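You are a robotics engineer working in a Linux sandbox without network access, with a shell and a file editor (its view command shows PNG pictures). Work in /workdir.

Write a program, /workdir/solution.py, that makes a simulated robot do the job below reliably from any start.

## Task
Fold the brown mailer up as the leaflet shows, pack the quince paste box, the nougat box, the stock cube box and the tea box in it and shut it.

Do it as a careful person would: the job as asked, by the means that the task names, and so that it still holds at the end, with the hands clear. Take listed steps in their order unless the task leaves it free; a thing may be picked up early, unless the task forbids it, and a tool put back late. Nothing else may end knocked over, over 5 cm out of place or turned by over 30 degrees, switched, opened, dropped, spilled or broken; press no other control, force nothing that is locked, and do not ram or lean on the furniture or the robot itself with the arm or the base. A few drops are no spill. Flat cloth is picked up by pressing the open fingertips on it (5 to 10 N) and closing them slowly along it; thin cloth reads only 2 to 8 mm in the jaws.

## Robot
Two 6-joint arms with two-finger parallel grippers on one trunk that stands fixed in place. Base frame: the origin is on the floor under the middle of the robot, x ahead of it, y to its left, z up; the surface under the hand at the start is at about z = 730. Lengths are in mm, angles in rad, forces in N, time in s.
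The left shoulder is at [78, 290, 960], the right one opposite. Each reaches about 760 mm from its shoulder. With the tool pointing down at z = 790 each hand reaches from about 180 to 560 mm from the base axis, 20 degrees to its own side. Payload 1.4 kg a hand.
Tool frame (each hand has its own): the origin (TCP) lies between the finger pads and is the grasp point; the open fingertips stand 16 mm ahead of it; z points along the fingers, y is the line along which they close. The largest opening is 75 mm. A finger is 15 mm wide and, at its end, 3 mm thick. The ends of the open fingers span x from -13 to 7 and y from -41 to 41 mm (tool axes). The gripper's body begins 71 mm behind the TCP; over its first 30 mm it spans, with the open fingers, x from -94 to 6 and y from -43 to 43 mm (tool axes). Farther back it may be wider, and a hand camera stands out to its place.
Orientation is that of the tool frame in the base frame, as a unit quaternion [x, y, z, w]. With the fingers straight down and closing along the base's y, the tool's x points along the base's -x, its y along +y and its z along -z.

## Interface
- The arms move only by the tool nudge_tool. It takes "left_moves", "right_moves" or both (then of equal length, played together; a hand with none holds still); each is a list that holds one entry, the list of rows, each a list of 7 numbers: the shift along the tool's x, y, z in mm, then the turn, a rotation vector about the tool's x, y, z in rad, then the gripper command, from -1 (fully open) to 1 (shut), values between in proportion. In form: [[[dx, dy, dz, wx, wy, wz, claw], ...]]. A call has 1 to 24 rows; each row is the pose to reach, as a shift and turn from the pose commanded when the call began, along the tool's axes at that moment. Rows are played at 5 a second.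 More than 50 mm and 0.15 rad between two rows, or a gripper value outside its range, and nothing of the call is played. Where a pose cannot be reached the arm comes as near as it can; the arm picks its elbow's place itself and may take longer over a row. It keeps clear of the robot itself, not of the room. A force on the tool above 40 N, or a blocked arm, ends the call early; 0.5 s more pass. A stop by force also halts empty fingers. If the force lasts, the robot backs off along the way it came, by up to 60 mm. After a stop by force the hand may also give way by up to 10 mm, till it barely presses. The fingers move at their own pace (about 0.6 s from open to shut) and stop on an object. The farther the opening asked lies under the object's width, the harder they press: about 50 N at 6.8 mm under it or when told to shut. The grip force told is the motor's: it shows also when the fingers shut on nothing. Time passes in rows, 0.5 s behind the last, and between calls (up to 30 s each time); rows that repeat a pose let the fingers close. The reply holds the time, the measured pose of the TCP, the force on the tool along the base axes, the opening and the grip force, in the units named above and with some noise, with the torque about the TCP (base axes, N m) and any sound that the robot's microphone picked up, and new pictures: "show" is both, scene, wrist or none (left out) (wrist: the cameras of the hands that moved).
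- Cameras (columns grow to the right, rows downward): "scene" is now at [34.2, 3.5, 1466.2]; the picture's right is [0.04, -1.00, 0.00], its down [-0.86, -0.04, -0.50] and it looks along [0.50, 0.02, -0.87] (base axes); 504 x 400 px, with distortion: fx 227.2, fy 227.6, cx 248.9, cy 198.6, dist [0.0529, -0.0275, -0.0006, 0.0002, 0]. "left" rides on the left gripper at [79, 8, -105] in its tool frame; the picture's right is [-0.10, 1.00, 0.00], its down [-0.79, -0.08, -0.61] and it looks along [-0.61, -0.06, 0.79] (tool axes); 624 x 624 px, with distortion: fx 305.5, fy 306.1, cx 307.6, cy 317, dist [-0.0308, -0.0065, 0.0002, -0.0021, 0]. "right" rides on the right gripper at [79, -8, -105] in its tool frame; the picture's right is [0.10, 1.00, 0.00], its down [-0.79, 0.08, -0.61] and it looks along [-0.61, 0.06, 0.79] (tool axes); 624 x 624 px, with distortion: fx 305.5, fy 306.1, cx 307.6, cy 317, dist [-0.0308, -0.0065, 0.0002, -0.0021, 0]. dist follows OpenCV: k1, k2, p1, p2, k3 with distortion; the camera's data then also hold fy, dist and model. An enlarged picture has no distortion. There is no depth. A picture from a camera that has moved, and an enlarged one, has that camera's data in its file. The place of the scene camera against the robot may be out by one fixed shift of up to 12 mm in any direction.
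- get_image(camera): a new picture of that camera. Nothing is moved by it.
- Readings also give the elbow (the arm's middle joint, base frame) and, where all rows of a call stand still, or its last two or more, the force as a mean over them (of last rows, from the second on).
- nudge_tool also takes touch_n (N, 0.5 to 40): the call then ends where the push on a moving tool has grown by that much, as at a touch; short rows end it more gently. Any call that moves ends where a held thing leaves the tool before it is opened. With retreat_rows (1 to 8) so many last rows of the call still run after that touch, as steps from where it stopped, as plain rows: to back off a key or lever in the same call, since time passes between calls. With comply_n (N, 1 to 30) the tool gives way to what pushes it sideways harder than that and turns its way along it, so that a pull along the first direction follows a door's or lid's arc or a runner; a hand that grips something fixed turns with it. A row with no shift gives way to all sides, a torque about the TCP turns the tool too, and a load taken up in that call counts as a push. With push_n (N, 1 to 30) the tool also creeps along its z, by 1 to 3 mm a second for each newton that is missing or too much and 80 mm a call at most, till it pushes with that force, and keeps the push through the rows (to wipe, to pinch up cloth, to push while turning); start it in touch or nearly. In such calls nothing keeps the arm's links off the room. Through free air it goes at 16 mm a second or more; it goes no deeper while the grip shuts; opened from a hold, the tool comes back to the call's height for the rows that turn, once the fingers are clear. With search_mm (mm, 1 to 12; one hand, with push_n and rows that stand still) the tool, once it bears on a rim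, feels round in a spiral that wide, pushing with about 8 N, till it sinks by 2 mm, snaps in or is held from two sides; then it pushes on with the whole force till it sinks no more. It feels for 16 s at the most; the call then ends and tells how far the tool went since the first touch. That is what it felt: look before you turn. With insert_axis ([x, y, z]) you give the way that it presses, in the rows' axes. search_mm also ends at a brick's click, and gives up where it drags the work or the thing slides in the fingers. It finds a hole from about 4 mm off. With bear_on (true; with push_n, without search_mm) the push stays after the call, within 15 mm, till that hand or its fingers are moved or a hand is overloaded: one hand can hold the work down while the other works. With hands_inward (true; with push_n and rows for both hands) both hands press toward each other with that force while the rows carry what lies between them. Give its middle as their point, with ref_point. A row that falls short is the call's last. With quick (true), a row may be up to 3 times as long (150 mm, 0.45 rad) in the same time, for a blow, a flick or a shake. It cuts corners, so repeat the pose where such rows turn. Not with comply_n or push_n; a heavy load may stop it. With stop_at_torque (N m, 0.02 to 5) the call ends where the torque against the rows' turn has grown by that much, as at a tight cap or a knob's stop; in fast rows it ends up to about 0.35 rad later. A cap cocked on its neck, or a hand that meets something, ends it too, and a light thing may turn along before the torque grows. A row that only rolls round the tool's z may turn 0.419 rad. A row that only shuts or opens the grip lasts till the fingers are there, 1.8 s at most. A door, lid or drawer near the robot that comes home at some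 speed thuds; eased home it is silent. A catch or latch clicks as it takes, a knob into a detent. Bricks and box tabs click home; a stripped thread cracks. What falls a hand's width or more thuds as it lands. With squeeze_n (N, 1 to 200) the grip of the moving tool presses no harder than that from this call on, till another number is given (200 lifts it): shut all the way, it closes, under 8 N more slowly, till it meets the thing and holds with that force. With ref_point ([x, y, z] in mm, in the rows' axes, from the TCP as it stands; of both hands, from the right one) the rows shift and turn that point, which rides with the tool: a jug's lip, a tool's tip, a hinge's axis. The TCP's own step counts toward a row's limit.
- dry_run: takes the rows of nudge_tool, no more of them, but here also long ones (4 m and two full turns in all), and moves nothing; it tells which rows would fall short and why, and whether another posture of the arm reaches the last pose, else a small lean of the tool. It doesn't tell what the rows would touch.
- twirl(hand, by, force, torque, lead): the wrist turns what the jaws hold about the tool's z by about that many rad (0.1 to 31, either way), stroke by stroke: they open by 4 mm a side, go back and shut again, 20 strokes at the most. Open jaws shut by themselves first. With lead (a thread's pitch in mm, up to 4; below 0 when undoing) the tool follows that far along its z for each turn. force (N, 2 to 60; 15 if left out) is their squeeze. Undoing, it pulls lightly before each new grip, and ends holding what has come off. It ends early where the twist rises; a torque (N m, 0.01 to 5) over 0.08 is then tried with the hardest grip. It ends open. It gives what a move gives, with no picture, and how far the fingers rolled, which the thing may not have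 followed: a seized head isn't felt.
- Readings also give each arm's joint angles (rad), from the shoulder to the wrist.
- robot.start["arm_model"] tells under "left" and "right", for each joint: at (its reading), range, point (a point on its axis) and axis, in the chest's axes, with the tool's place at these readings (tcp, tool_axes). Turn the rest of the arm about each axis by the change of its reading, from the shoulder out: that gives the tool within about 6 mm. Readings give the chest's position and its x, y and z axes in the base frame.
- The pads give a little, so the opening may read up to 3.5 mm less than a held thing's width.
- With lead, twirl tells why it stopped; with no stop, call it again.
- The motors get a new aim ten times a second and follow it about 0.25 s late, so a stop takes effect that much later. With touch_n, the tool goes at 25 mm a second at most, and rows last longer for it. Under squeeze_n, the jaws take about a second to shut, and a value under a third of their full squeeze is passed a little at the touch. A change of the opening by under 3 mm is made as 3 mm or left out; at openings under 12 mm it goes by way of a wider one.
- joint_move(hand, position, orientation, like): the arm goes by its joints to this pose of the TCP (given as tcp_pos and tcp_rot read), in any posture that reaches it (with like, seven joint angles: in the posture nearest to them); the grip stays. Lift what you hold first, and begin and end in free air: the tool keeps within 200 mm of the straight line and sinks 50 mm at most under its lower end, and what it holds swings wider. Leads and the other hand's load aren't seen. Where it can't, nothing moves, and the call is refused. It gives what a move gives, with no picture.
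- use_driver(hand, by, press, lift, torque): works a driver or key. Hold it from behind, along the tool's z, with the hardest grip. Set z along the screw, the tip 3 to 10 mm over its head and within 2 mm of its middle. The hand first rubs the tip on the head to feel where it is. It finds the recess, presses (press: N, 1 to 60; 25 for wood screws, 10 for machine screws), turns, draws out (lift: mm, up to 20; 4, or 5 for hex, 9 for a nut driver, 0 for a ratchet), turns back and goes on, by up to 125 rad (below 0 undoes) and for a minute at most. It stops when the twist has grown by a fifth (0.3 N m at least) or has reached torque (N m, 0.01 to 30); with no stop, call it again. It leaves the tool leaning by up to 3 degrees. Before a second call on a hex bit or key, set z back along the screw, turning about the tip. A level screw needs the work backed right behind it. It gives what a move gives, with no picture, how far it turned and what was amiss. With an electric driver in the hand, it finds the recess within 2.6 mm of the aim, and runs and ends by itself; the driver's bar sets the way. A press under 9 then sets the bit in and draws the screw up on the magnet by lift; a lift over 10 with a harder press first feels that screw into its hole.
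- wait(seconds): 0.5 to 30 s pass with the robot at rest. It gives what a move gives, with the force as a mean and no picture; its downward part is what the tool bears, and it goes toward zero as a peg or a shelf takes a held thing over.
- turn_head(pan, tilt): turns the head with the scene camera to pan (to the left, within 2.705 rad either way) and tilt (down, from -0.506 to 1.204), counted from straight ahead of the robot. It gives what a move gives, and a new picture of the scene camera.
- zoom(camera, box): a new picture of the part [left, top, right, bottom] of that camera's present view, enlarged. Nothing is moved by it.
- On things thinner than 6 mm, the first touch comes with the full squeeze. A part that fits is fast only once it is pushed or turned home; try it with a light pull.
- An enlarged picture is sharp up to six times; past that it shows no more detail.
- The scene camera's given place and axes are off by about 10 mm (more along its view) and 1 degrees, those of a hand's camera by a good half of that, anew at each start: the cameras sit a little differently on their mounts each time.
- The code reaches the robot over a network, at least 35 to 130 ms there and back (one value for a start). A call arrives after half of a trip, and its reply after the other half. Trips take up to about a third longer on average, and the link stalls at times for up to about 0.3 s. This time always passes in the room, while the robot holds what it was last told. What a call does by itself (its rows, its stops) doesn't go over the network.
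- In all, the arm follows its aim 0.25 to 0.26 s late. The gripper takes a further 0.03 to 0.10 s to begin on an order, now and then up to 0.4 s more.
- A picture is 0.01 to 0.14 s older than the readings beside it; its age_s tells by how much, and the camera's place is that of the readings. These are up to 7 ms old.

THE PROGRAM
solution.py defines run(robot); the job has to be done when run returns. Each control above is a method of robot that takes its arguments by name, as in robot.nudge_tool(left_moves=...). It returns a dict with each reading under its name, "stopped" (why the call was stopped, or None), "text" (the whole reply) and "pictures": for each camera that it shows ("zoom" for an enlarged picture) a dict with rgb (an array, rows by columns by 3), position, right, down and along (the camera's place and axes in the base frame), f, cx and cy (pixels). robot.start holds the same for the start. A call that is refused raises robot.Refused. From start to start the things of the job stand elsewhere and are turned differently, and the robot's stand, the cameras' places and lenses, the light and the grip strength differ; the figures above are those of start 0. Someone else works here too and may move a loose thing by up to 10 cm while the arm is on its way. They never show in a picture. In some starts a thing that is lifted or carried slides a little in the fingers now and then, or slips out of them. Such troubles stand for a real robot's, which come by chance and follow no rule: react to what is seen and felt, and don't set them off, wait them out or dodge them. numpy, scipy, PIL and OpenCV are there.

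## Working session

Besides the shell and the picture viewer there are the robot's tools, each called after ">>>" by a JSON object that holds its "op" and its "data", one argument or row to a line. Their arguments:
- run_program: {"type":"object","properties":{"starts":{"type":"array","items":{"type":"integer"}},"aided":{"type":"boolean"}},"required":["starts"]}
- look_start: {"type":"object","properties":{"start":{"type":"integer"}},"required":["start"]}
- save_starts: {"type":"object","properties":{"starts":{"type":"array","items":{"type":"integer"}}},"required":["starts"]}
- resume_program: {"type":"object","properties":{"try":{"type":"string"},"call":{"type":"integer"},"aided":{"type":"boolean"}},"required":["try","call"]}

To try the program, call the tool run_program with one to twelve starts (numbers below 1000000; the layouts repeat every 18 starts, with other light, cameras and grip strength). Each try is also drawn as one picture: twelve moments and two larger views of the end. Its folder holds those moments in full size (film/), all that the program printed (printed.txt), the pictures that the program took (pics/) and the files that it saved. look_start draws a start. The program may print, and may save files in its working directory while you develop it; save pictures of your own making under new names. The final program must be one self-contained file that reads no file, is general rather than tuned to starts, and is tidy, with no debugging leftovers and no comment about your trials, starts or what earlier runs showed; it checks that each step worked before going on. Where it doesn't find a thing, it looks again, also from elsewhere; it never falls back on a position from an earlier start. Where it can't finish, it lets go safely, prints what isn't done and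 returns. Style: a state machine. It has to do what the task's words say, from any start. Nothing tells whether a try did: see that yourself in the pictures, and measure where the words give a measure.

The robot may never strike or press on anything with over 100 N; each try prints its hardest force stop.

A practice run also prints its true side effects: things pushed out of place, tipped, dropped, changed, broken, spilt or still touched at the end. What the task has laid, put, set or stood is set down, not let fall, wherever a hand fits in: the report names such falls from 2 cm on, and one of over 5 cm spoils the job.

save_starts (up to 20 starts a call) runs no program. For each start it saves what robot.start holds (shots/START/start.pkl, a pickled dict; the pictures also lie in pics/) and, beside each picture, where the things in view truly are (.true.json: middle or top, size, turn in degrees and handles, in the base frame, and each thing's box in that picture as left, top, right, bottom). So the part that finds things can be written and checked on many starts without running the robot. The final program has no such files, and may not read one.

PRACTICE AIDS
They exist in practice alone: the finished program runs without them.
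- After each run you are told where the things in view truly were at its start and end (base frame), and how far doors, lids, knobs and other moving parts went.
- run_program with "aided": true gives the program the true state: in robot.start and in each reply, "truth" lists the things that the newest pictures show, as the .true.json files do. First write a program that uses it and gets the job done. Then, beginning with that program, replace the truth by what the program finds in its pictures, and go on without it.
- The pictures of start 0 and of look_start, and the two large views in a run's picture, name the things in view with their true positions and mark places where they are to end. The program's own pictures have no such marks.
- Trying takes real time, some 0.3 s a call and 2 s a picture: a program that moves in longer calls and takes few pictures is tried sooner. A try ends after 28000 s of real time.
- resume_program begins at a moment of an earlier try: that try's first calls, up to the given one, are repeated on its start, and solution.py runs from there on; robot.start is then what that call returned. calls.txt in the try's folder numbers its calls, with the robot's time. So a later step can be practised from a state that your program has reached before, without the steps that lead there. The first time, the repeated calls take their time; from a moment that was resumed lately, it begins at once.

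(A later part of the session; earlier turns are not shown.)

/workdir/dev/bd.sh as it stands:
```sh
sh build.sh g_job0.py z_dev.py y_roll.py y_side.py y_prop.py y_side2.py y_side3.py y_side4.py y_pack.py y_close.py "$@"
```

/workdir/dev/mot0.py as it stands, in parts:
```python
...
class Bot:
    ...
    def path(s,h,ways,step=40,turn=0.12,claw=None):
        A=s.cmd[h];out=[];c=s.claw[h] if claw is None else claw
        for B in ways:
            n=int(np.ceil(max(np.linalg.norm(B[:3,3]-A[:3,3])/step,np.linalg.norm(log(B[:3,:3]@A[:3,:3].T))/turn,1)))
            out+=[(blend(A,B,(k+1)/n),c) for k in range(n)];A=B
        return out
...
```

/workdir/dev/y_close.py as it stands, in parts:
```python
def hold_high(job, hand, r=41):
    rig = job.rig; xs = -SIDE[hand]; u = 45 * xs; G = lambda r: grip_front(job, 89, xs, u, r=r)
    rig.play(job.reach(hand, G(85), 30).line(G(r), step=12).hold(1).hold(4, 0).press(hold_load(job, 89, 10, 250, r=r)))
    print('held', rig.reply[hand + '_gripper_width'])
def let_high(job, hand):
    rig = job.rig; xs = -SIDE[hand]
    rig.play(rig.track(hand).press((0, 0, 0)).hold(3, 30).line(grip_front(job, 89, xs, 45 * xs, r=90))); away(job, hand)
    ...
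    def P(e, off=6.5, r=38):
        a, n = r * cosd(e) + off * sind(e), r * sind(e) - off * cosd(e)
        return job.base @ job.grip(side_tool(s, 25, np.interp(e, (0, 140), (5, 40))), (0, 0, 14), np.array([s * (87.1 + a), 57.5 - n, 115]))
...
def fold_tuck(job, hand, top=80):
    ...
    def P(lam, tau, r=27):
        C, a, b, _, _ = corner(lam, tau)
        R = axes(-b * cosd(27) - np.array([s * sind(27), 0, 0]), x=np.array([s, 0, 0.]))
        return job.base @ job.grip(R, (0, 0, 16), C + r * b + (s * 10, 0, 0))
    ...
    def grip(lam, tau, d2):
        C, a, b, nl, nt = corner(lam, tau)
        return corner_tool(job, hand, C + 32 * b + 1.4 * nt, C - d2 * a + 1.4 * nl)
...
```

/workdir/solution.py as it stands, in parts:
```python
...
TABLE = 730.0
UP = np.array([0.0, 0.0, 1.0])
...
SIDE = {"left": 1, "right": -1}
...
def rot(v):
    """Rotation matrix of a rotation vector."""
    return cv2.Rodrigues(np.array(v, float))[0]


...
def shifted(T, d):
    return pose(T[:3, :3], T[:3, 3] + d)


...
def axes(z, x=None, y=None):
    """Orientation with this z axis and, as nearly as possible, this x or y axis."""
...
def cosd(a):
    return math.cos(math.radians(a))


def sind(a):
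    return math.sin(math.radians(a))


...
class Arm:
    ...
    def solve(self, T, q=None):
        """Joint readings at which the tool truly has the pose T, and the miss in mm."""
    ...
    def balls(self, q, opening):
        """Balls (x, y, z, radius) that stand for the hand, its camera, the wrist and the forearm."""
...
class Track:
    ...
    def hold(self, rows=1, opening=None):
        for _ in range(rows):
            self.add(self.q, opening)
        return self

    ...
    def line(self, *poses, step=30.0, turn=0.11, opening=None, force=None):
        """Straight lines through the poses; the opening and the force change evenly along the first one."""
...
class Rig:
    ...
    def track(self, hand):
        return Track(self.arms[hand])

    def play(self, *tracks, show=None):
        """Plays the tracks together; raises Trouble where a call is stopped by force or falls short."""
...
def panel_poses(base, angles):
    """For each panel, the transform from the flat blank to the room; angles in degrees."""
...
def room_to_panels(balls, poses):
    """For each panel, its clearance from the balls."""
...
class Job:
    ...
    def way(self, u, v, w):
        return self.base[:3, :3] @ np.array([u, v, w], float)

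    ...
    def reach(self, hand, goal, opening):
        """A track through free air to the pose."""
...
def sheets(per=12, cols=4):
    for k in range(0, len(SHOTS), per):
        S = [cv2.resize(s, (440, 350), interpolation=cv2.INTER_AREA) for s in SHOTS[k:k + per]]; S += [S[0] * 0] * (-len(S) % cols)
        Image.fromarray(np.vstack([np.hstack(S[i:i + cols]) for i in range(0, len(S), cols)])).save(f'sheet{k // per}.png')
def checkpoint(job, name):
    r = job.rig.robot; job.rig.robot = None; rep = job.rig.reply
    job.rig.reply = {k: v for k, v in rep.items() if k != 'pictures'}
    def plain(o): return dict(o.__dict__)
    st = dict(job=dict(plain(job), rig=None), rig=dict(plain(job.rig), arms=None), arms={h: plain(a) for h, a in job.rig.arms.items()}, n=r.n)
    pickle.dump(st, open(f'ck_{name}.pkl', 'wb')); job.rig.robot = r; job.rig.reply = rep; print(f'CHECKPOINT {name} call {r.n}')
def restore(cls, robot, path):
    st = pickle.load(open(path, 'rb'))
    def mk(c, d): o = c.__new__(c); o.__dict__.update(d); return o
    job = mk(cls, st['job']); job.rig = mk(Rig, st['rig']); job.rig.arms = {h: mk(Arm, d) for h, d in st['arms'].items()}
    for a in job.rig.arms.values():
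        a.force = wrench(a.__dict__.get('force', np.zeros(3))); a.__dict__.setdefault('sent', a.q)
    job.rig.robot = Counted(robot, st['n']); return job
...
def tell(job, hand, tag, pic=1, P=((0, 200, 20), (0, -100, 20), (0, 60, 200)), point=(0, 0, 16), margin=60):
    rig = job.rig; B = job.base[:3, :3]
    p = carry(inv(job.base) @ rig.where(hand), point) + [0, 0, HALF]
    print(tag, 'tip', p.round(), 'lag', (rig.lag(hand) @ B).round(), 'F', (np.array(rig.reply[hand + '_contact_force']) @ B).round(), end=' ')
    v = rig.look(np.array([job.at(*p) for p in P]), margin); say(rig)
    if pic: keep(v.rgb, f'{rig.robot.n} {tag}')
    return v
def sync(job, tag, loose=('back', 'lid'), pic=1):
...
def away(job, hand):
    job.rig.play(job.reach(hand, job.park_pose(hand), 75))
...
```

```bash
cd /workdir/dev; for f in y_pack.py y_close.py y_shift.py x16.py x19.py x27.py x30.py x31.py x32.py x33.py r9.py; do echo "#### $f"; cat $f; done
```

```text
#### y_pack.py
def box_grasp(name, tilt, depth):
    """Tool pose in the box's frame: closing across it, camera toward -x, tail leaning that way by tilt."""
    R = rot([0, -math.radians(tilt), 0]) @ DOWN
    top = BOXES[name][2] / 2
    return pose(R, np.array([4 * sind(tilt), 0, top - depth + 6 * abs(sind(tilt))]) - R[:, 2] * 16)
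PLACES = {'quince paste box': ('left', -33, 4, 0, 90, 32, 15), 'tea box': ('right', 33, 4, 0, 90, 32, 15),
          'stock cube box': ('left', 0, -8, 19, 0, 10, 10), 'nougat box': ('right', 0, -21, 19, 180, 10, 9)}
def boxes_now(job):
    th, _ = truth(job.rig.robot.last)
    print({n[:5]: (carry(inv(job.base), np.array(t['centre']) + [4, 0, 0]).round().tolist(), round(t['yaw'] - math.degrees(yaw_of(job.base))), t['tilt']) for n, t in th.items() if n in BOXES})
def pack(job, name):
    rig = job.rig; hand, u, v, w, yaw, tilt, depth = PLACES[name]; arm = rig.arms[hand]; width = BOXES[name][1]
    near = spot_box(job.wide, name); box = fit_box(rig.look(near, 75), name, near)
    G = box_grasp(name, tilt, depth)
    A = min((box @ flat_pose(0, 0, a, 0) @ G for a in (0, np.pi)), key=lambda T: arm.solve(T)[1])
    rig.play(job.reach(hand, shifted(A, UP * 45), 75).line(A, step=12).hold(1).hold(4, width - 6))
    print(name, rig.reply[hand + '_gripper_width'], rig.reply[hand + '_finger_force'])
    B = job.base @ flat_pose(u, v, math.radians(yaw), HALF + w + BOXES[name][2] / 2) @ G
    rig.play(rig.track(hand).line(shifted(A, UP * 90), step=20))
    rig.play(job.reach(hand, shifted(B, UP * (80 - w)), width - 6).line(shifted(B, UP * 12), step=12).hold(1).line(B, step=4).hold(2)); tell(job, hand, name[:5], 0, BOX)
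    rig.play(rig.track(hand).hold(3, width + 5))
    if name == 'stock cube box':
        def P(v, roll, W):
            R = job.base[:3, :3] @ rot([math.radians(roll), 0, 0]) @ job.base[:3, :3].T @ B[:3, :3]
            k = -np.sign(R[:, 1] @ job.way(0, 1, 0))
            return job.grip(R, (0, k * W / 2, 16), job.at(0, v, 2.8 + 19 + 11))
        t = rig.track(hand).line(P(-35, 13, 55), step=5)
        for v in np.arange(-30, 7, 6): t.line(P(v, np.interp(v, (-35, 0), (13, 25)), 55))
        rig.play(t.hold(2)); tell(job, hand, 'pushed', 1, BOX)
        rig.play(rig.track(hand).line(P(-2, 25, 55), step=5)); B = arm.tool()
        rig.play(rig.track(hand).line(shifted(B, job.way(0, -20, 70)), step=12))
    else:
        rig.play(rig.track(hand).line(shifted(B, UP * (75 - w)), step=12))
    away(job, hand); sync(job, name[:5]); boxes_now(job)
#### y_close.py
def hold_high(job, hand, r=41):
    rig = job.rig; xs = -SIDE[hand]; u = 45 * xs; G = lambda r: grip_front(job, 89, xs, u, r=r)
    rig.play(job.reach(hand, G(85), 30).line(G(r), step=12).hold(1).hold(4, 0).press(hold_load(job, 89, 10, 250, r=r)))
    print('held', rig.reply[hand + '_gripper_width'])
def let_high(job, hand):
    rig = job.rig; xs = -SIDE[hand]
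    rig.play(rig.track(hand).press((0, 0, 0)).hold(3, 30).line(grip_front(job, 89, xs, 45 * xs, r=90))); away(job, hand)
def fold_wing(job, hand, top=138):
    rig = job.rig; s = -SIDE[hand]
    def P(e, off=6.5, r=38):
        a, n = r * cosd(e) + off * sind(e), r * sind(e) - off * cosd(e)
        return job.base @ job.grip(side_tool(s, 25, np.interp(e, (0, 140), (5, 40))), (0, 0, 14), np.array([s * (87.1 + a), 57.5 - n, 115]))
    F = lambda e, f: f * job.way(-s * sind(e), -cosd(e), 0)
    A = P(0, 22)
    t = job.reach(hand, shifted(A, job.way(s * 55, 0, 25)), 0).line(A, step=15)
    for e in np.linspace(0, top, 11): t.line(P(e), force=F(e, 3 * min(1, e / 20)))
    rig.play(t.hold(1)); tell(job, hand, 'wing', 1, BOX)
    t = rig.track(hand)
    for e in (120, 100, 80, 60, 50): t.line(P(e), force=F(e, max(0, (e - 70) / 22)))
    rig.play(t.line(shifted(P(50), job.way(s * 55, 0, 25)))); job.angles[hand + ' wing'] = 70; away(job, hand); tell(job, hand, 'out', 0, BOX)
def corner(lam, tau):
    a, b = np.array([0, -sind(lam), cosd(lam)]), np.array([0, -sind(lam + tau), cosd(lam + tau)])
    C = np.array([0, 56.5, 57.3]) + 109.5 * a
    return C, a, b, np.array([0, a[2], -a[1]]), np.array([0, b[2], -b[1]])
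def fold_tuck(job, hand, top=80):
    rig = job.rig; s = -SIDE[hand]
    def P(lam, tau, r=27):
        C, a, b, _, _ = corner(lam, tau)
        R = axes(-b * cosd(27) - np.array([s * sind(27), 0, 0]), x=np.array([s, 0, 0.]))
        return job.base @ job.grip(R, (0, 0, 16), C + r * b + (s * 10, 0, 0))
    def load(lam, tau, M, N):
        C, a, b, _, _ = corner(lam, tau); F = -N * a
        return np.r_[job.way(*F), job.way(*(np.cross(-27 * b, F) + (M, 0, 0)))]
    rig.play(job.reach(hand, P(0, 0, 80), 40).line(P(0, 0), step=12).hold(1).hold(4, 0)); print('tuck', rig.reply[hand + '_gripper_width'])
    t = rig.track(hand).press(load(0, 0, 0, 3), 2)
    for tau in np.arange(8, top + 1, 8): t.line(P(0, tau), force=load(0, tau, min(250, tau * 20), 3))
    rig.play(t.hold(1)); tell(job, hand, 'tuck', 1, BOX)
    t = rig.track(hand)
    for tau in (70, 60, 50, 40): t.line(P(0, tau), force=load(0, tau, (tau - 40) * 6, (tau - 40) / 14))
    rig.play(t.hold(3, 40).line(P(0, 40, 80))); tell(job, hand, 'out', 0, BOX); job.angles['tuck'] = 40
def corner_tool(job, hand, near, far, pitch=None, u=0, lean=20):
    s = -SIDE[hand]; y = unit(far - near); W = np.linalg.norm(far - near)
    z = np.array([0, y[2], -y[1]])
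    R = axes(z * cosd(lean) - np.array([s * sind(lean), 0, 0]), x=np.array([s, 0, 0.]))
    return job.base @ job.grip(R, (4, 0, 16), (near + far) / 2 + (u, 0, 0)), W
def shut(job, hand):
    rig = job.rig
    def first(lam, tau, off=0):
        C, a, b, nl, nt = corner(lam, tau); P1 = C + 32 * b + (1.4 + off) * nt
        return corner_tool(job, hand, P1, np.array([0, C[1] + 1.4 / cosd(lam) + (C[2] - P1[2]) * math.tan(math.radians(lam)) + np.interp(tau, (60, 106), (14, 0)), P1[2]]))
    def grip(lam, tau, d2):
        C, a, b, nl, nt = corner(lam, tau)
        return corner_tool(job, hand, C + 32 * b + 1.4 * nt, C - d2 * a + 1.4 * nl)
    A, W = first(0, 40, 10)
    rig.play(job.reach(hand, shifted(A, UP * 35), W).line(A, step=10))
    for part in (((0, 42), (2, 50), (4, 58), (6, 66)), ((8, 74), (11, 82), (14, 90)), ((17, 98), (20, 106))):
        t = rig.track(hand)
        for lam, tau in part:
            T, W = first(lam, tau); f = np.interp(tau, (40, 80), (0.5, 7)); C, a, b, nl, nt = corner(lam, tau)
            t.line(T, opening=W, step=4, force=job.way(*(-f * a)))
        rig.play(t.hold(1)); tell(job, hand, f'press{tau}', 1, BOX)
    checkpoint(job, 'corner')
    for part in ((25, 30, 35, 40), (45, 50, 55), (59, 63), (66, 69, 71)):
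        t = rig.track(hand)
        for lam in part:
            T, W = grip(lam, 108, np.interp(lam, (20, 60), (20, 26))); C, a, b, nl, nt = corner(lam, 106)
            t.line(T, opening=W, step=5, force=job.way(*(-2.5 * nl - 2.5 * a)))
        rig.play(t.hold(1)); tell(job, hand, f'lid{lam}', 1, BOX); print(W, rig.reply[hand + '_gripper_width'], rig.reply[hand + '_finger_force'])
    checkpoint(job, 'entered')
    for lam, W, pitch in ((72, 50, 48), (73, 64, 54), (78, 70, 58), (84, 70, 60), (90, 70, 60)):
        C, a, b, nl, nt = corner(lam, 90); far = C - 24 * a + 1.4 * nl
        T, W = corner_tool(job, hand, far - W * np.array([0, sind(pitch), cosd(pitch)]), far)
        rig.play(rig.track(hand).line(T, opening=W, step=4, force=job.way(*(-(4 if lam < 90 else 8) * nl))).hold(1)); tell(job, hand, f'down{lam}', lam in (73, 90), BOX)
    checkpoint(job, 'down')
    rig.play(rig.track(hand).press((0, 0, 0)).line(shifted(T, UP * 15), step=4).line(shifted(T, job.way(0, -30, 100)))); tell(job, hand, 'free', 0, BOX)
#### y_shift.py
def shift(job, hand, su, sv, goal, N=3.0, W=14, tilt=9, flip=1, lean=1):
    rig = job.rig
    base = job.base
    R = axes(np.array([lean * su * sind(tilt), 0, -cosd(tilt)]), x=np.array([0, -flip, 0.]))
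    low = -np.sign(R[2, 1]); key = (0, low * (W / 2 + 1.4), 16)
    local = lambda du, w: job.grip(R, key, np.array([su * 91.7 + du, sv * 29.5, w - HALF]))
    rig.play(rig.track(hand).swing(base @ local(0, 50), W).line(base @ local(0, 10), step=12).hold(2))
    rig.play(rig.track(hand).line(base @ local(0, 1), step=3).press((0, 0, -N), 2).line(base @ local(-6, 1), base @ local(6, 1), base @ local(0, 1), step=3).hold(2))
    mid = pose(None, (*BLANK_MIDDLE, 0))
    d, a = gap(base @ mid, goal @ mid); n = int(max(d, a * 120) / 6) + 1
    P = [blend(base @ mid, goal @ mid, i / n) @ inv(mid) @ local(0, 1) for i in range(n + 1)]
    t = rig.track(hand)
    for A, B in zip(P, P[1:]):
        t.line(B, force=0.5 * N * unit(carry(B, key) - carry(A, key)) - N * UP)
    rig.play(t.hold(2))
    rig.play(rig.track(hand).press((0, 0, 0), 2).line(goal @ local(0, 60), step=15)); job.park(hand)
    view = snap(rig, 'after', carry(goal, RIM), 60)
    b, score = spot_blank(view); job.base, share = fit_blank(view, b)
    print('goal', goal[:2, 3], math.degrees(yaw_of(goal)), 'got', job.base[:2, 3], math.degrees(yaw_of(job.base)), share)
#### x16.py
def grasps(arm, box, places):
    for tilt in (0, 10, -10, 20, -20, 30, -30, 40, -40, 50, -50):
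        for flip in (0, np.pi):
            G = pose(rot([0, math.radians(tilt), 0]) @ rot([0, 0, flip]) @ DOWN, (0, 0, 0))
            G[:3, 3] = (0, 0, -5 + 6 * abs(sind(tilt))) - G[:3, 2] * 16 + G[:3, 2] * np.array([1,1,0]) * 6
            for P in places:
                q, miss = arm.solve(box @ G)
                if miss < 1 and all(arm.solve(shifted(B @ G, UP * h))[1] < 1 for B, h in ((box, 45), (P, 0), (P, 45))):
                    yield G, P
def run(robot):
    job = restore(Job, robot, '/workdir/runs/008_start11/ck_cal.pkl'); rig = job.rig
    try:
        view = rig.look([(150, -650, TABLE), (150, 650, TABLE), (800, -650, TABLE), (800, 650, TABLE)]); keep(view.rgb, 'all')
        for name, hand, x in (('nougat box', 'right', 330), ('tea box', 'right', 470), ('stock cube box', 'left', 330), ('quince paste box', 'left', 470)):
            near = spot_box(view, name); v = rig.look(near, 75); keep(v.rgb, name)
            box = fit_box(v, name, near); print(name, box[:3, 3], math.degrees(yaw_of(box)))
            G, P = next(grasps(rig.arms[hand], box, [flat_pose(x, SIDE[hand] * 430, a, box[2, 3]) for a in (0, np.pi)]))
            A, B = box @ G, P @ G
            rig.play(rig.track(hand).swing(shifted(A, UP * 45), 75).line(A, step=12).hold(1).hold(4, BOXES[name][1] - 8))
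            print(rig.reply[hand + '_gripper_width'], rig.reply[hand + '_finger_force'])
            rig.play(rig.track(hand).line(shifted(A, UP * 35), step=15).swing(shifted(B, UP * 35)).line(B, step=10).hold(2).hold(3, 75).line(shifted(B, UP * 45)))
            job.park(hand)
        P = lambda x, y, psi: flat_pose(x, y, math.radians(psi - 90), TABLE + HALF)
        shift(job, 'left', -1, 1, P(390, 80, -95))
        checkpoint(job, 'side')
    finally:
        sheets()
#### x19.py
def run(robot):
    job = restore(Job, robot, '/workdir/runs/035_start11/ck_pinched.pkl'); rig = job.rig
    try:
        at, way = job.at, job.way
        P = lambda x, y, psi: flat_pose(x, y, math.radians(psi - 90), TABLE + HALF)
        def roll(t, be):
            H = min(10, be / 9, 10 - (be - 110) / 10); V = 2.7
            return t.line(hold_front(job, be, be), step=12, force=load_front(job, be, H * cosd(be) + V * sind(be), V * cosd(be) - H * sind(be)))
        for goal in (45, 72, 92):
            t = rig.track('left')
            for be in (goal - 20, goal - 10, goal): roll(t, be)
            rig.play(t.hold(1))
        print('room', room_between(*[a.balls(a.q, 0) for a in rig.arms.values()]))
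        unpin(job, 'right', (0, 140, 30)); job.park('right')
        for be in (102, 115, 128, 138):
            rig.play(roll(rig.track('left'), be).hold(1))
        rig.play(rig.track('left').press(load_front(job, 138, -4, -13)).hold(1)); tell(job, 'left', 'press')
        t = rig.track('left')
        for be in (130, 120, 110, 100, 90, 80):
            f = (be - 80) / 60; t.line(hold_front(job, be, be), step=12, force=load_front(job, be, f * (8 * cosd(be) + 2 * sind(be)), f * (2 * cosd(be) - 8 * sind(be))))
        rig.play(t.hold(1)); tell(job, 'left', 'back')
        for goal in (50, 20, 0):
            t = rig.track('left')
            for be in (goal + 20, goal + 10, goal):
                M = min(300, (80 - be) * 13); t.line(hold_front(job, be, 80), step=12, force=load_front(job, 80, 0, -2 - M / 113 / max(cosd(be), .5), M))
            rig.play(t.hold(1)); tell(job, 'left', f'down{goal}', goal != 20)
        checkpoint(job, 'down')
        for al in (100, 112, 120):
            rig.play(rig.track('left').line(hold_front(job, 0, al), force=load_front(job, al, 0, -6, 300)).hold(1)); tell(job, 'left', f'front{al}', al == 120)
        rig.play(rig.track('left').line(hold_front(job, 0, 90), force=load_front(job, 90, 0, -6, 130)).hold(1)); tell(job, 'left', f'front90')
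        checkpoint(job, 'up')
    finally:
        sheets()
#### x27.py
def run(robot):
    job = restore(Job, robot, '/workdir/runs/037_start11/ck_up.pkl'); rig = job.rig
    try:
        P = lambda x, y, psi: flat_pose(x, y, math.radians(psi - 90), TABLE + HALF)
        job.angles = {'front': 90, 'back': 66}
        bring(job, 'left', 1, 0, P(440, 110, -40))
        prop_ear(job, 'right')
        job.park('right')
        rig.play(rig.track('left').line(grip_front(job, 62, 1, 0), force=np.zeros(6)).hold(3, 30).line(grip_front(job, 62, 1, 0, r=90))); job.park('left')
        job.angles['front'] = 62; job.angles['back'] = 72
        sync(job, 'free', ('front', 'back', 'lid'))
        regrip(job, 'right', 1, 45)
        bring(job, 'right', 1, 45, P(445, 25, 0))
        job.base = P(420, 0, 0); job.angles['back'] = 80
        rig.play(holder_to(job, 90, 4, 100).press(hold_load(job, 90, 10, 100)).hold(1)); resync(job, 'held')
        rig.play(holder_to(job, 90, 10, 100))
        fold_ear(job, 'left', 1, 80, top=155)
        fold_ear(job, 'left', -1, 90, top=150)
        checkpoint(job, 'ears')
        raise_side(job, 'left'); s = -1
        checkpoint(job, 'squeezed')
        for tilt in (3, 6):
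            B = job.base @ hinge(np.array([0, 56.5, 0]), np.array([-1., 0, 0]), math.radians(tilt))
            rig.play(rig.track('left').line(B @ inv(job.base) @ straddle(job, s, 14, -12), force=(0, 0, -10), step=2).hold(2), holder_to(job, 92, -4, 300, tilt=tilt, step=2))
            tell(job, 'left', f'tilt{tilt}', 1, BOX)
        checkpoint(job, 'tilted')
    finally:
        sheets()
#### x30.py
def run(robot):
    job = restore(Job, robot, '/workdir/runs/055_start11/ck_w22.pkl'); rig = job.rig; hand = 'left'; s = -1
    try:
        for W, w, N in ((16, 16, 2), (13, 14, 2), (10, 13, 2), (7, 13, 2)):
            for k in range(2):
                try:
                    rig.play(rig.track(hand).line(fork(job, s, w, W, outer=100), opening=W, force=(0, 0, -N), step=4).hold(4)); break
                except Trouble: pass
            tell(job, hand, f'W{W}', W in (10, 7), BOX); print(rig.reply[hand + '_gripper_width'], rig.reply[hand + '_finger_force'])
        checkpoint(job, 'squeezed')
        rig.play(rig.track('left').press((0,0,0)).hold(3, 50).line(straddle(job, -1, 100, -12)).hold(1)); job.park('left'); tell(job, 'left', f'out', 1, BOX)
    finally:
        sheets()
#### x31.py
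def run(robot):
    global BOX
    job = restore(Job, robot, '/workdir/runs/056_start11/ck_squeezed.pkl'); rig = job.rig
    BOX = ((-120, -60, 0), (150, -60, 0), (150, 60, 0), (-120, 60, 0), (100, 0, 100))
    try:
        rig.arms['right'].aim = read_pose(rig.reply, 'right')
        rig.play(holder_to(job, 88, 10, 150))
        rig.play(rig.track('left').press((0,0,0)).hold(3, 40).line(straddle(job, -1, 100, -12)))
        job.angles.update({'front': 86, 'back': 87, 'left outer': 90, 'left top': 90, 'left inner': 90, 'left front ear': 90, 'left back ear': 90, 'right back ear': -67})
        away(job, 'left')
        rig.play(holder_to(job, 87).hold(3, 30).line(grip_front(job, 87, 1, job.hold[2], r=90))); away(job, 'right')
        checkpoint(job, 'one')
        refind(job, 'free', loose=('back', 'lid', 'right back ear'))
        job.angles['front'] = 87
        regrip(job, 'left', -1, -45)
        bring(job, 'left', -1, -45, flat_pose(425, 0, math.radians(-98), TABLE + HALF), 90)
        rig.play(holder_to(job, 89, 12, 150)); resync(job, 'held')
        fold_ear(job, 'right', 1, 87, first=-67, top=155)
        fold_ear(job, 'right', -1, 87, top=150)
        resync(job, 'ears')
        checkpoint(job, 'ears2')
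        raise_outer(job, 'right', 30, 87); job.angles['right outer'] = 90
        rig.play(holder_to(job, 88, 13, 150).hold(1))
        resync(job, 'pre', loose=('back', 'lid', 'right outer'))
        checkpoint(job, 'outer2')
        roll_inner(job, 'right')
        checkpoint(job, 'squeezed2')
    finally:
        sheets()
#### x32.py
def run(robot):
    global BOX
    job = restore(Job, robot, '/workdir/runs/060_start11/ck_squeezed2.pkl'); rig = job.rig
    BOX = ((-120, -60, 0), (120, -60, 0), (120, 60, 0), (-120, 60, 0), (0, 60, 150))
    HIDE.extend(['ear', 'inner', 'outer', 'top'])
    try:
        rig.play(rig.track('right').press((0,0,0)).hold(3, 40).line(straddle(job, 1, 100, -12)))
        job.angles.update({'front': 88, 'back': 89, 'right outer': 90, 'right top': 81, 'right inner': 99, 'right front ear': 90, 'right back ear': 90})
        away(job, 'right')
        bring(job, 'left', -1, job.hold[2], flat_pose(410, 0, -np.pi / 2, TABLE + HALF), 90)
        rig.play(holder_to(job, 89).hold(3, 30).line(grip_front(job, 89, -1, job.hold[2], r=90))); away(job, 'left')
        refind(job, 'free', loose=('lid',))
        checkpoint(job, 'two')
        job.wide = rig.look([(150, -650, TABLE), (150, 650, TABLE), (800, -650, TABLE), (800, 650, TABLE)])
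        for name in PLACES: pack(job, name)
        job.wide = None
        checkpoint(job, 'packed')
    finally:
        sheets()
#### x33.py
def run(robot):
    global BOX
    job = restore(Job, robot, '/workdir/runs/061_start11/ck_packed.pkl'); rig = job.rig
    BOX = ((-120, -60, 0), (120, -60, 0), (120, 60, 0), (-120, 60, 0), (0, 60, 150))
    HIDE.extend(['ear', 'inner', 'outer', 'top'])
    try:
        hold_high(job, 'right'); fold_wing(job, 'left'); let_high(job, 'right'); sync(job, 'wing', ('lid', 'left wing'), 0)
        hold_high(job, 'left'); fold_wing(job, 'right'); let_high(job, 'left'); sync(job, 'wings', ('lid', 'left wing', 'right wing'))
        checkpoint(job, 'wings')
        fold_tuck(job, 'right')
        checkpoint(job, 'tuck')
        shut(job, 'right')
        job.angles.update(lid=90, tuck=90); job.park('right'); rig.robot.wait(seconds=5); tell(job, 'right', 'end', 1, BOX)
    finally:
        sheets()
#### r9.py
import sys; sys.path.insert(0,'/workdir')
from solution import *
class R: start={}; Refused=Exception
job = restore(Job, R, '/workdir/runs/061_start11/ck_two.pkl'); rig = job.rig
print(job.base[:3,3])
for name in ('stock cube box','nougat box'):
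  hand, u, v, w, yaw, tilt, depth = PLACES[name]; arm = rig.arms[hand]
  for psi in (0, 15, 30):
    for tilt in (-15, 10, 30, 45):
      base = flat_pose(410, 0, math.radians(-90 + psi*SIDE[hand]), TABLE+HALF)
      B = base @ flat_pose(u, v, math.radians(yaw), HALF + w + 9) @ box_grasp(name, tilt, depth)
      q, m = arm.solve(B); b = arm.balls(q, BOXES[name][1]+5)
      rp = room_to_panels(b[-7:], panel_poses(base, job.angles)); rh = room_to_panels(b[:-7], panel_poses(base, job.angles))
      print(name[:5], psi, tilt, round(m), 'knuckle', {k: round(r) for k, r in rp.items() if r < 30}, 'hand', {k: round(r) for k, r in rh.items() if r < 10})
```

View /workdir/runs/062_start11/sheet0.png

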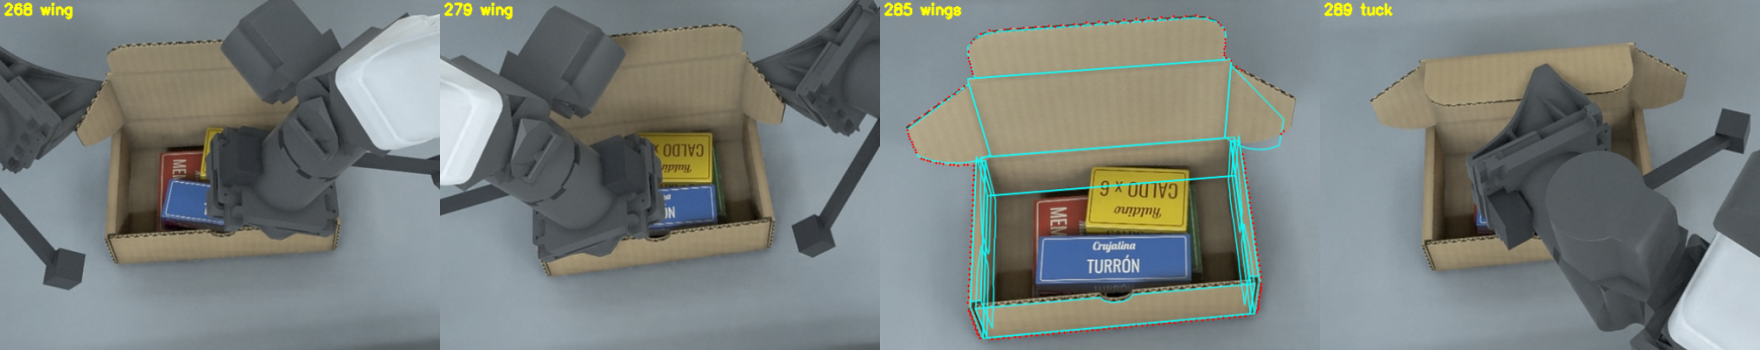

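```bash
cd /workdir; cat runs/062_start11/printed.txt | cut -c1-260; ls runs/062_start11 runs/062_start11/film
```

```text
held 2.4
wing tip [-81.  54. 122.] lag [-18.  24.   6.] F [-6.  4.  1.] [268]  [410.0, -3.0, 732.0] -92.0 1 front=90 Lwing=54 lid=9
out tip [-466. -122.  217.] lag [ 1. -0.  3.] F [ 1. -2. -1.] [271]  [407.0, -1.0, 731.0] -90.0 0 back=91 front=89 Rwing=1
wing fit [410.8   0. ] -90.6 moved [2.7 1. ] {'lid': 4, 'Lwing': 59} share 0.77 [274]  [407.0, -1.0, 731.0] -90.0 0 Lwing=25 Rwing=1
held 2.6
wing tip [ 81.  53. 121.] lag [18. 23.  5.] F [6. 2. 1.] [279]  [408.0, 3.0, 732.0] -88.0 0 front=90 lid=6 Rwing=55
out tip [ 471. -115.  215.] lag [-0.  1.  1.] F [ 0.  0. -0.] [282]  [404.0, 1.0, 732.0] -90.0 0 back=91 front=90 Lwing=25 lid=2
wings fit [408.2   1.3] -90.8 moved [-1.3 -2.6] {'lid': 4, 'Lwing': 27, 'Rwing': 47} share 0.82 [285]  [404.0, 1.0, 731.0] -90.0 0 Lwing=25 Rwing=25
CHECKPOINT wings call 285
tuck 2.2
tuck tip [ 11.  28. 168.] lag [ 1. -2. -5.] F [-0.  0.  3.] [289]  [406.0, 1.0, 731.0] -90.0 0 back=90 front=90 Lwing=25 lid=4 Rwing=25 tuck=76
out tip [ 10.   5. 229.] lag [ 0. -0. -1.] F [ 0.  1. -0.] [291]  [405.0, 1.0, 731.0] -90.0 0 back=90 front=90 Lwing=25 Rwing=25 tuck=37
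CHECKPOINT tuck call 291
Traceback (most recent call last):
  File "solution.py", line 1351, in run
    shut(job, 'right')
    ~~~~^^^^^^^^^^^^^^
  File "solution.py", line 1319, in shut
    rig.play(job.reach(hand, shifted(A, UP * 35), W).line(A, step=10))
             ~~~~~~~~~^^^^^^^^^^^^^^^^^^^^^^^^^^^^^^
  File "solution.py", line 868, in reach
    raise Trouble(f"the {hand} hand cannot reach {goal[:3, 3].round()}")
<run_path>.Trouble: the right hand cannot reach [466.  -1. 981.]
runs/062_start11:
calls.txt
ck_tuck.pkl
ck_wings.pkl
film
film.png
pics
printed.txt
sheet0.png
solution.py

runs/062_start11/film:
00_392s.png
01_414s.png
02_414s.png
03_441s.png
04_465s.png
05_497s.png
06_497s.png
07_526s.png
08_554s.png
09_585s.png
10_585s.png
11_585s.png
```

```bash
cd /workdir/dev; cat >> y_close.py <<'EOF'
def wing_pose(job, s, e, W, r=41, off=3.5, lean=0, pitch=35, yaw=8):
    R = rot([0, 0, -s * math.radians(yaw)]) @ axes(np.array([-s * cosd(pitch), 0, -sind(pitch)]), x=UP)
    a, n = r * cosd(e) + off * sind(e), r * sind(e) - off * cosd(e)
    return job.base @ job.grip(R, (0, -np.sign(R[1, 1]) * (W / 2 + 1.5), 15), np.array([s * (87.1 + a), 56.5 - lean - n, 115]))
def fold_wing(job, hand, last=15):
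    rig = job.rig; s = -SIDE[hand]; P = lambda *a, **k: wing_pose(job, s, *a, **k)
    F = lambda e, f: f * job.way(-s * sind(e), -cosd(e), 0)
    A = P(0, 0, off=20)
    t = job.reach(hand, shifted(A, job.way(s * 55, 0, 25)), 0).line(A, step=15)
    for part in ((0, 12, 24, 36, 48), (60, 72, 84, 96), (108, 120, 130)):
        for e in part:
            W = np.interp(e, (12, 60, 100, 130), (0, 55, 52, 40)); f = 4.0 * min(1, e / 20)
            t.line(P(e, W, lean=2 * f * cosd(e)), opening=W, force=F(e, f), step=8)
        rig.play(t.hold(1)); tell(job, hand, f'wing{e}', 1, BOX); t = rig.track(hand)
    for e, W, f in ((142, 30, 2), (152, 22, 1), (160, last, 0)):
        t.line(P(e, W, r=38, off=1.5), opening=W, force=F(110, f), step=5).hold(1)
    rig.play(t.hold(2)); tell(job, hand, 'squeezed', 1, BOX); print(rig.reply[hand + '_gripper_width'], rig.reply[hand + '_finger_force'])
    t = rig.track(hand).line(P(130, 45, r=38), opening=45, step=8).line(P(90, 56), opening=56, step=10)
    rig.play(t.line(shifted(P(90, 56), job.way(s * 60, 0, 25)))); job.angles[hand + ' wing'] = 85; away(job, hand); tell(job, hand, 'out', 0, BOX)
EOF
cat > x34.py <<'EOF'
def run(robot):
    global BOX
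    job = restore(Job, robot, '/workdir/runs/061_start11/ck_packed.pkl'); rig = job.rig
    BOX = ((-120, -60, 0), (120, -60, 0), (120, 60, 0), (-120, 60, 0), (0, 60, 150))
    HIDE.extend(['ear', 'inner', 'outer', 'top'])
    try:
        hold_high(job, 'right'); fold_wing(job, 'left'); let_high(job, 'right'); sync(job, 'wing', ('lid',), 0)
        hold_high(job, 'left'); fold_wing(job, 'right'); let_high(job, 'left'); sync(job, 'wings', ('lid',))
        checkpoint(job, 'wings')
        fold_tuck(job, 'right')
        checkpoint(job, 'tuck')
    finally:
        sheets()
EOF
sh bd.sh x34.py; cat > r10.py <<'EOF'
import sys; sys.path.insert(0,'/workdir')
from solution import *
class R: start={}; Refused=Exception
job = restore(Job, R, '/workdir/runs/061_start11/ck_packed.pkl'); rig = job.rig
print(job.base[:3,3])
for hand in SIDE:
  arm = rig.arms[hand]; s=-SIDE[hand]
  for e,W in ((0,0),(60,55),(130,40),(160,15)):
    T = wing_pose(job, s, e, W); q,m = arm.solve(T); b = arm.balls(q, W)
    print(hand, e, round(m), np.degrees(q).round(), T[:3,2].round(2), {k: round(r) for k, r in room_to_panels(b, panel_poses(job.base, job.angles)).items() if r < 10})
EOF
python3 r10.py
```

```text
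[409.8   2.8 731.4]
left 0 0 [  0.  39. 111.  18.  36. 104.] [ 0.1 -0.8 -0.6] {'left wing': -3}
left 60 0 [  2.  37. 114.  13.  37. 108.] [ 0.1 -0.8 -0.6] {}
left 130 13 [ 10.  35. 119.   1.  39. 116.] [ 0.1 -0.8 -0.6] {'lid': -3, 'left wing': -6}
left 160 25 [ 12.  36. 117.  -2.  40. 116.] [ 0.1 -0.8 -0.6] {'lid': -14, 'left wing': -17}
right 0 0 [  0.  39. 109.  18.  36. 107.] [ 0.1  0.8 -0.6] {'right wing': -3}
right 60 0 [  3.  38. 113.  13.  37. 111.] [ 0.1  0.8 -0.6] {}
right 130 23 [ 10.  36. 117.   1.  39. 116.] [ 0.1  0.8 -0.6] {'lid': -5, 'right wing': -8}
right 160 34 [ 12.  37. 116.  -1.  40. 116.] [ 0.1  0.8 -0.6] {'lid': -13, 'tuck': 10, 'right wing': -18}
```

```bash
cd /workdir/dev; sed -i 's/def wing_pose(job, s, e, W, r=41, off=3.5, lean=0, pitch=35, yaw=8):/def wing_pose(job, s, e, W, r=41, off=3.5, lean=0, pitch=25, yaw=8, up=1):/; s/x=UP)$/x=UP * up)/' y_close.py; sh bd.sh x34.py; cat > r10.py <<'EOF'
import sys; sys.path.insert(0,'/workdir')
from solution import *
class R: start={}; Refused=Exception
job = restore(Job, R, '/workdir/runs/061_start11/ck_packed.pkl'); rig = job.rig
hand='right'
for up,pitch,yaw in ((1,25,8),(1,15,8),(1,20,18),(-1,25,8),(-1,20,15),(-1,35,8)):
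  arm = rig.arms[hand]; s=-SIDE[hand]; print(up,pitch,yaw)
  for e,W in ((0,0),(130,40),(160,15)):
    T = wing_pose(job, s, e, W,pitch=pitch,yaw=yaw,up=up); q,m = arm.solve(T); b = arm.balls(q, W)
    print('  ', e, round(m), np.degrees(q).round(), round((b[:,2]-b[:,3]).min()-TABLE), {k: round(r) for k, r in room_to_panels(b[12:], panel_poses(job.base, job.angles)).items() if r < 15}, {k: round(r) for k, r in room_to_panels(b[:12], panel_poses(job.base, job.angles)).items() if r < 15})
EOF
python3 r10.py
```

```text
1 25 8
   0 0 [ -1.  44. 111.   9.  26. 109.] 65 {} {'right wing': -3}
   130 44 [  9.  41. 121. -15.  30. 116.] 59 {'right wing': 0} {'lid': -10, 'right wing': -13}
   160 57 [ 11.  42. 120. -19.  31. 116.] 60 {'right wing': -10} {'lid': -9, 'right wing': -16}
1 15 8
   0 0 [ -1.  49. 114.  -7.  17. 116.] 49 {} {'right wing': -3}
   130 90 [  8.  50. 123. -41.  22. 116.] 35 {'right wing': 2} {'lid': -4, 'right wing': -14}
   160 104 [ 10.  51. 122. -44.  24. 116.] 36 {'right wing': -10} {'lid': -2, 'right wing': -16, 'right outer': 13, 'right top': 13}
1 20 18
   0 69 [ -0.  43. 127. -32.  27. 116.] 50 {} {'right wing': -1}
   130 120 [  9.  45. 133. -51.  34. 116.] 39 {} {'lid': 5, 'right wing': -9}
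   160 130 [ 12.  46. 131. -53.  36. 116.] 43 {'right wing': 0} {'lid': 7, 'right wing': -8}
-1 25 8
   0 0 [  5.  31. 110.  12.  29. -59.] 83 {} {'right wing': -7}
   130 0 [ 15.  29. 117.  -6.  34. -43.] 83 {'right wing': 7} {'lid': -2, 'tuck': 9, 'right wing': -3}
   160 0 [ 17.  30. 116.  -8.  36. -40.] 83 {'tuck': 12, 'right wing': 4} {'lid': -11, 'tuck': -8, 'right wing': -12}
-1 20 15
   0 0 [  4.  28. 122. -13.  29. -42.] 70 {} {'right wing': -8}
   130 0 [ 14.  28. 127. -29.  36. -29.] 70 {'right wing': 5} {'lid': -2, 'tuck': 13, 'right wing': -10}
   160 0 [ 17.  29. 125. -30.  38. -27.] 71 {'right wing': -3} {'lid': -15, 'tuck': -5, 'right wing': -18}
-1 35 8
   0 0 [  8.  30. 105.  22.  39. -61.] 107 {} {'right wing': -8}
   130 0 [ 18.  28. 110.   9.  44. -47.] 107 {'tuck': 14} {'lid': -2, 'tuck': 3, 'right wing': -2}
   160 0 [ 20.  29. 108.   8.  45. -45.] 108 {'tuck': 1, 'right wing': 12} {'lid': -10, 'tuck': -8, 'right wing': -8}
```

```bash
cd /workdir/dev; sed -i 's/pitch=25, yaw=8, up=1):/pitch=25, yaw=3, up=-1):/' y_close.py; sh bd.sh x34.py
```

```text
(no output)
```

>>> {"op": "resume_program", "data": {
  "try": "061",
  "call": 263,
  "aided": true
}}

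```text
refused: try: one of 051_start11, 052_start11, 053_start11, 054_start11, 055_start11, 056_start11, 057_start11, 058_start11, 059_start11, 060_start11, 061_start11, 062_start11
```

>>> {"op": "resume_program", "data": {
  "try": "061_start11",
  "call": 263,
  "aided": true
}}

```text
start 11: the program ran to its end; ended at 601 s after 40 calls; force stops 0; side effects: none; picture: runs/063_start11/film.png
truly, at the start (base frame, mm): brown mailer middle [392.0, 9.0, 731.0], turned -80.0 degrees; quince paste box middle [584.0, 423.0, 739.0], turned 153.0 degrees; brown mailer inside top [396.0, 10.0, 733.0], turned -80.0 degrees; nougat box middle [426.0, -305.0, 739.0], turned -129.0 degrees; stock cube box middle [591.0, 259.0, 739.0], turned -99.0 degrees; tea box middle [580.0, -180.0, 739.0], turned -139.0 degrees; brown mailer left inner wall middle [360.0, 197.0, 731.0], turned to 0.0 degrees (shut 90.0, open 0.0); brown mailer left wall top middle [365.0, 166.0, 731.0], turned to 0.0 degrees (shut 90.0, open 0.0); brown mailer left outer wall middle [370.0, 135.0, 731.0], turned to -0.0 degrees (shut 90.0, open 0.0); brown mailer left front ear middle [289.0, 113.0, 731.0], turned to -0.0 degrees (shut 90.0, open 0.0); brown mailer left back ear middle [454.0, 142.0, 731.0], turned to 0.0 degrees (shut 90.0, open 0.0); brown mailer right front ear middle [330.0, -123.0, 731.0], turned to -0.0 degrees (shut 90.0, open 0.0); brown mailer front wall middle [309.0, -5.0, 731.0], turned to 0.0 degrees (shut 90.0, open 0.0); brown mailer right outer wall middle [414.0, -116.0, 731.0], turned to -0.0 degrees (shut 90.0, open 0.0); brown mailer left lid wing middle [541.0, 145.0, 731.0], turned to 0.0 degrees (shut 90.0, open 0.0); brown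 mailer right wall top middle [419.0, -147.0, 731.0], turned to 0.0 degrees (shut 90.0, open 0.0)
truly, at the end (base frame, mm): brown mailer middle [408.0, 3.0, 731.0], turned -90.0 degrees; quince paste box middle [407.0, 37.0, 742.0], turned 179.0 degrees; brown mailer inside top [412.0, 3.0, 733.0], turned -90.0 degrees; nougat box middle [383.0, 4.0, 761.0], turned -94.0 degrees; stock cube box middle [432.0, -17.0, 761.0], turned 82.0 degrees; tea box middle [413.0, -34.0, 742.0], turned 179.0 degrees; brown mailer tuck flap middle [447.0, 3.0, 918.0], turned to 37.3 degrees (shut 90.0, open 0.0); brown mailer lid middle [464.0, 3.0, 843.0], turned to 1.4 degrees (shut 90.0, open 0.0); brown mailer right lid wing middle [442.0, -85.0, 844.0], turned to 87.5 degrees (shut 90.0, open 0.0); brown mailer left lid wing middle [443.0, 91.0, 844.0], turned to 87.3 degrees (shut 90.0, open 0.0); brown mailer right wall top middle [408.0, -93.0, 789.0], turned to 81.3 degrees (shut 90.0, open 0.0); brown mailer left wall top middle [408.0, 98.0, 789.0], turned to 81.2 degrees (shut 90.0, open 0.0); brown mailer back wall middle [464.0, 3.0, 760.0], turned to 89.7 degrees (shut 90.0, open 0.0); brown mailer front wall middle [351.0, 3.0, 760.0], turned to 89.4 degrees (shut 90.0, open 0.0); brown mailer right inner wall middle [408.0, -89.0, 762.0], turned to 97.9 degrees (shut 90.0, open 0.0); brown mailer right outer wall middle [408.0, -96.0, 760.0], turned to 89.6 degrees (shut 90.0, open 0.0)
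truly, parts that move: brown mailer left inner wall turns from 90 (shut) to 0 (open) degrees: 0 at the start, 0 to 98.1 on the way, 98 at the end; brown mailer left wall top turns from 90 (shut) to 0 (open) degrees: 0 at the start, 0 to 81.2 on the way, 81.2 at the end; brown mailer left outer wall turns from 90 (shut) to 0 (open) degrees: -0 at the start, -0 to 89.6 on the way, 89.6 at the end; brown mailer left front ear turns from 90 (shut) to 0 (open) degrees: -0 at the start, -0 to 89.5 on the way, 89.5 at the end; brown mailer left back ear turns from 90 (shut) to 0 (open) degrees: 0 at the start, 0 to 0 on the way, 0 at the end; brown mailer right front ear turns from 90 (shut) to 0 (open) degrees: -0 at the start, -0 to 89.5 on the way, 89.5 at the end; brown mailer front wall turns from 90 (shut) to 0 (open) degrees: 0 at the start, 0 to 91 on the way, 89.4 at the end; brown mailer right outer wall turns from 90 (shut) to 0 (open) degrees: -0 at the start, -0 to 89.6 on the way, 89.6 at the end
held 2.4
wing48 tip [-111.   32.  112.] lag [  6. -13.  -4.] F [-2.  2. -0.] [268]  [407.0, 2.0, 733.0] -90.0 1 back=91 front=90 Lwing=62 lid=5
wing96 tip [-78.  38. 116.] lag [ 9. -5. -0.] F [-2.  4. -1.] [270]  [407.0, 2.0, 731.0] -90.0 0 front=89 Lwing=108
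wing130 tip [-59.  56. 121.] lag [5. 7. 4.] F [-2. -3.  0.] [272]  [407.0, 2.0, 731.0] -90.0 0 front=89 Lwing=142 lid=-4
squeezed tip [-54.  51. 115.] lag [-2. -0. -1.] F [-1. -3.  1.] [274]  [407.0, 2.0, 731.0] -90.0 0 front=89 Lwing=162
15.4 1.3
out tip [-465. -123.  216.] lag [ 2. -1.  2.] F [ 0.  1. -2.] [277]  [407.0, 2.0, 731.0] -90.0 0 back=90 front=89 Rwing=1
wing fit [411.4   2.6] -90.3 moved [0.1 1.5] {'lid': 0} share 0.87 [280]  [407.0, 2.0, 731.0] -90.0 0 Lwing=87 Rwing=1
held 2.4
wing48 tip [114.  36. 114.] lag [-3. -9. -2.] F [ 3.  3. -2.] [285]  [407.0, 1.0, 734.0] -90.0 2 back=91 front=91 Lwing=87 Rwing=50
wing96 tip [ 81.  38. 117.] lag [-6. -6.  1.] F [ 1. -0. -1.] [287]  [407.0, 1.0, 732.0] -90.0 0 front=89 Lwing=87 Rwing=107
wing130 tip [ 60.  58. 123.] lag [-4.  9.  7.] F [ 2. -2.  1.] [289]  [407.0, 1.0, 731.0] -90.0 0 front=89 lid=-5 Rwing=148
squeezed tip [ 54.  50. 116.] lag [ 3. -1.  0.] F [ 1. -1.  1.] [291]  [407.0, 1.0, 731.0] -90.0 0 front=89 lid=-1 Rwing=164
15.2 0.5
out tip [ 475. -121.  211.] lag [ 1. -2. -3.] F [2. 2. 1.] [294]  [407.0, 1.0, 731.0] -90.0 0 back=89 front=89 Lwing=87 lid=-1
wings fit [411.    2.2] -90.7 moved [ 0.4 -0.3] {'lid': -1} share 0.82 [297]  [407.0, 1.0, 731.0] -90.0 0 Lwing=87 Rwing=88
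CHECKPOINT wings call 297
tuck 2.2
tuck tip [ 12.  29. 168.] lag [ 2. -1. -5.] F [ 1. -1.  4.] [301]  [409.0, 2.0, 731.0] -90.0 0 back=89 front=89 Lwing=87 lid=4 Rwing=88 tuck=76
out tip [ 11.   6. 231.] lag [1. 1. 1.] F [-2.  1. -1.] [303]  [408.0, 3.0, 731.0] -90.0 0 back=90 front=89 Lwing=87 lid=1 Rwing=88 tuck=37
CHECKPOINT tuck call 303
```

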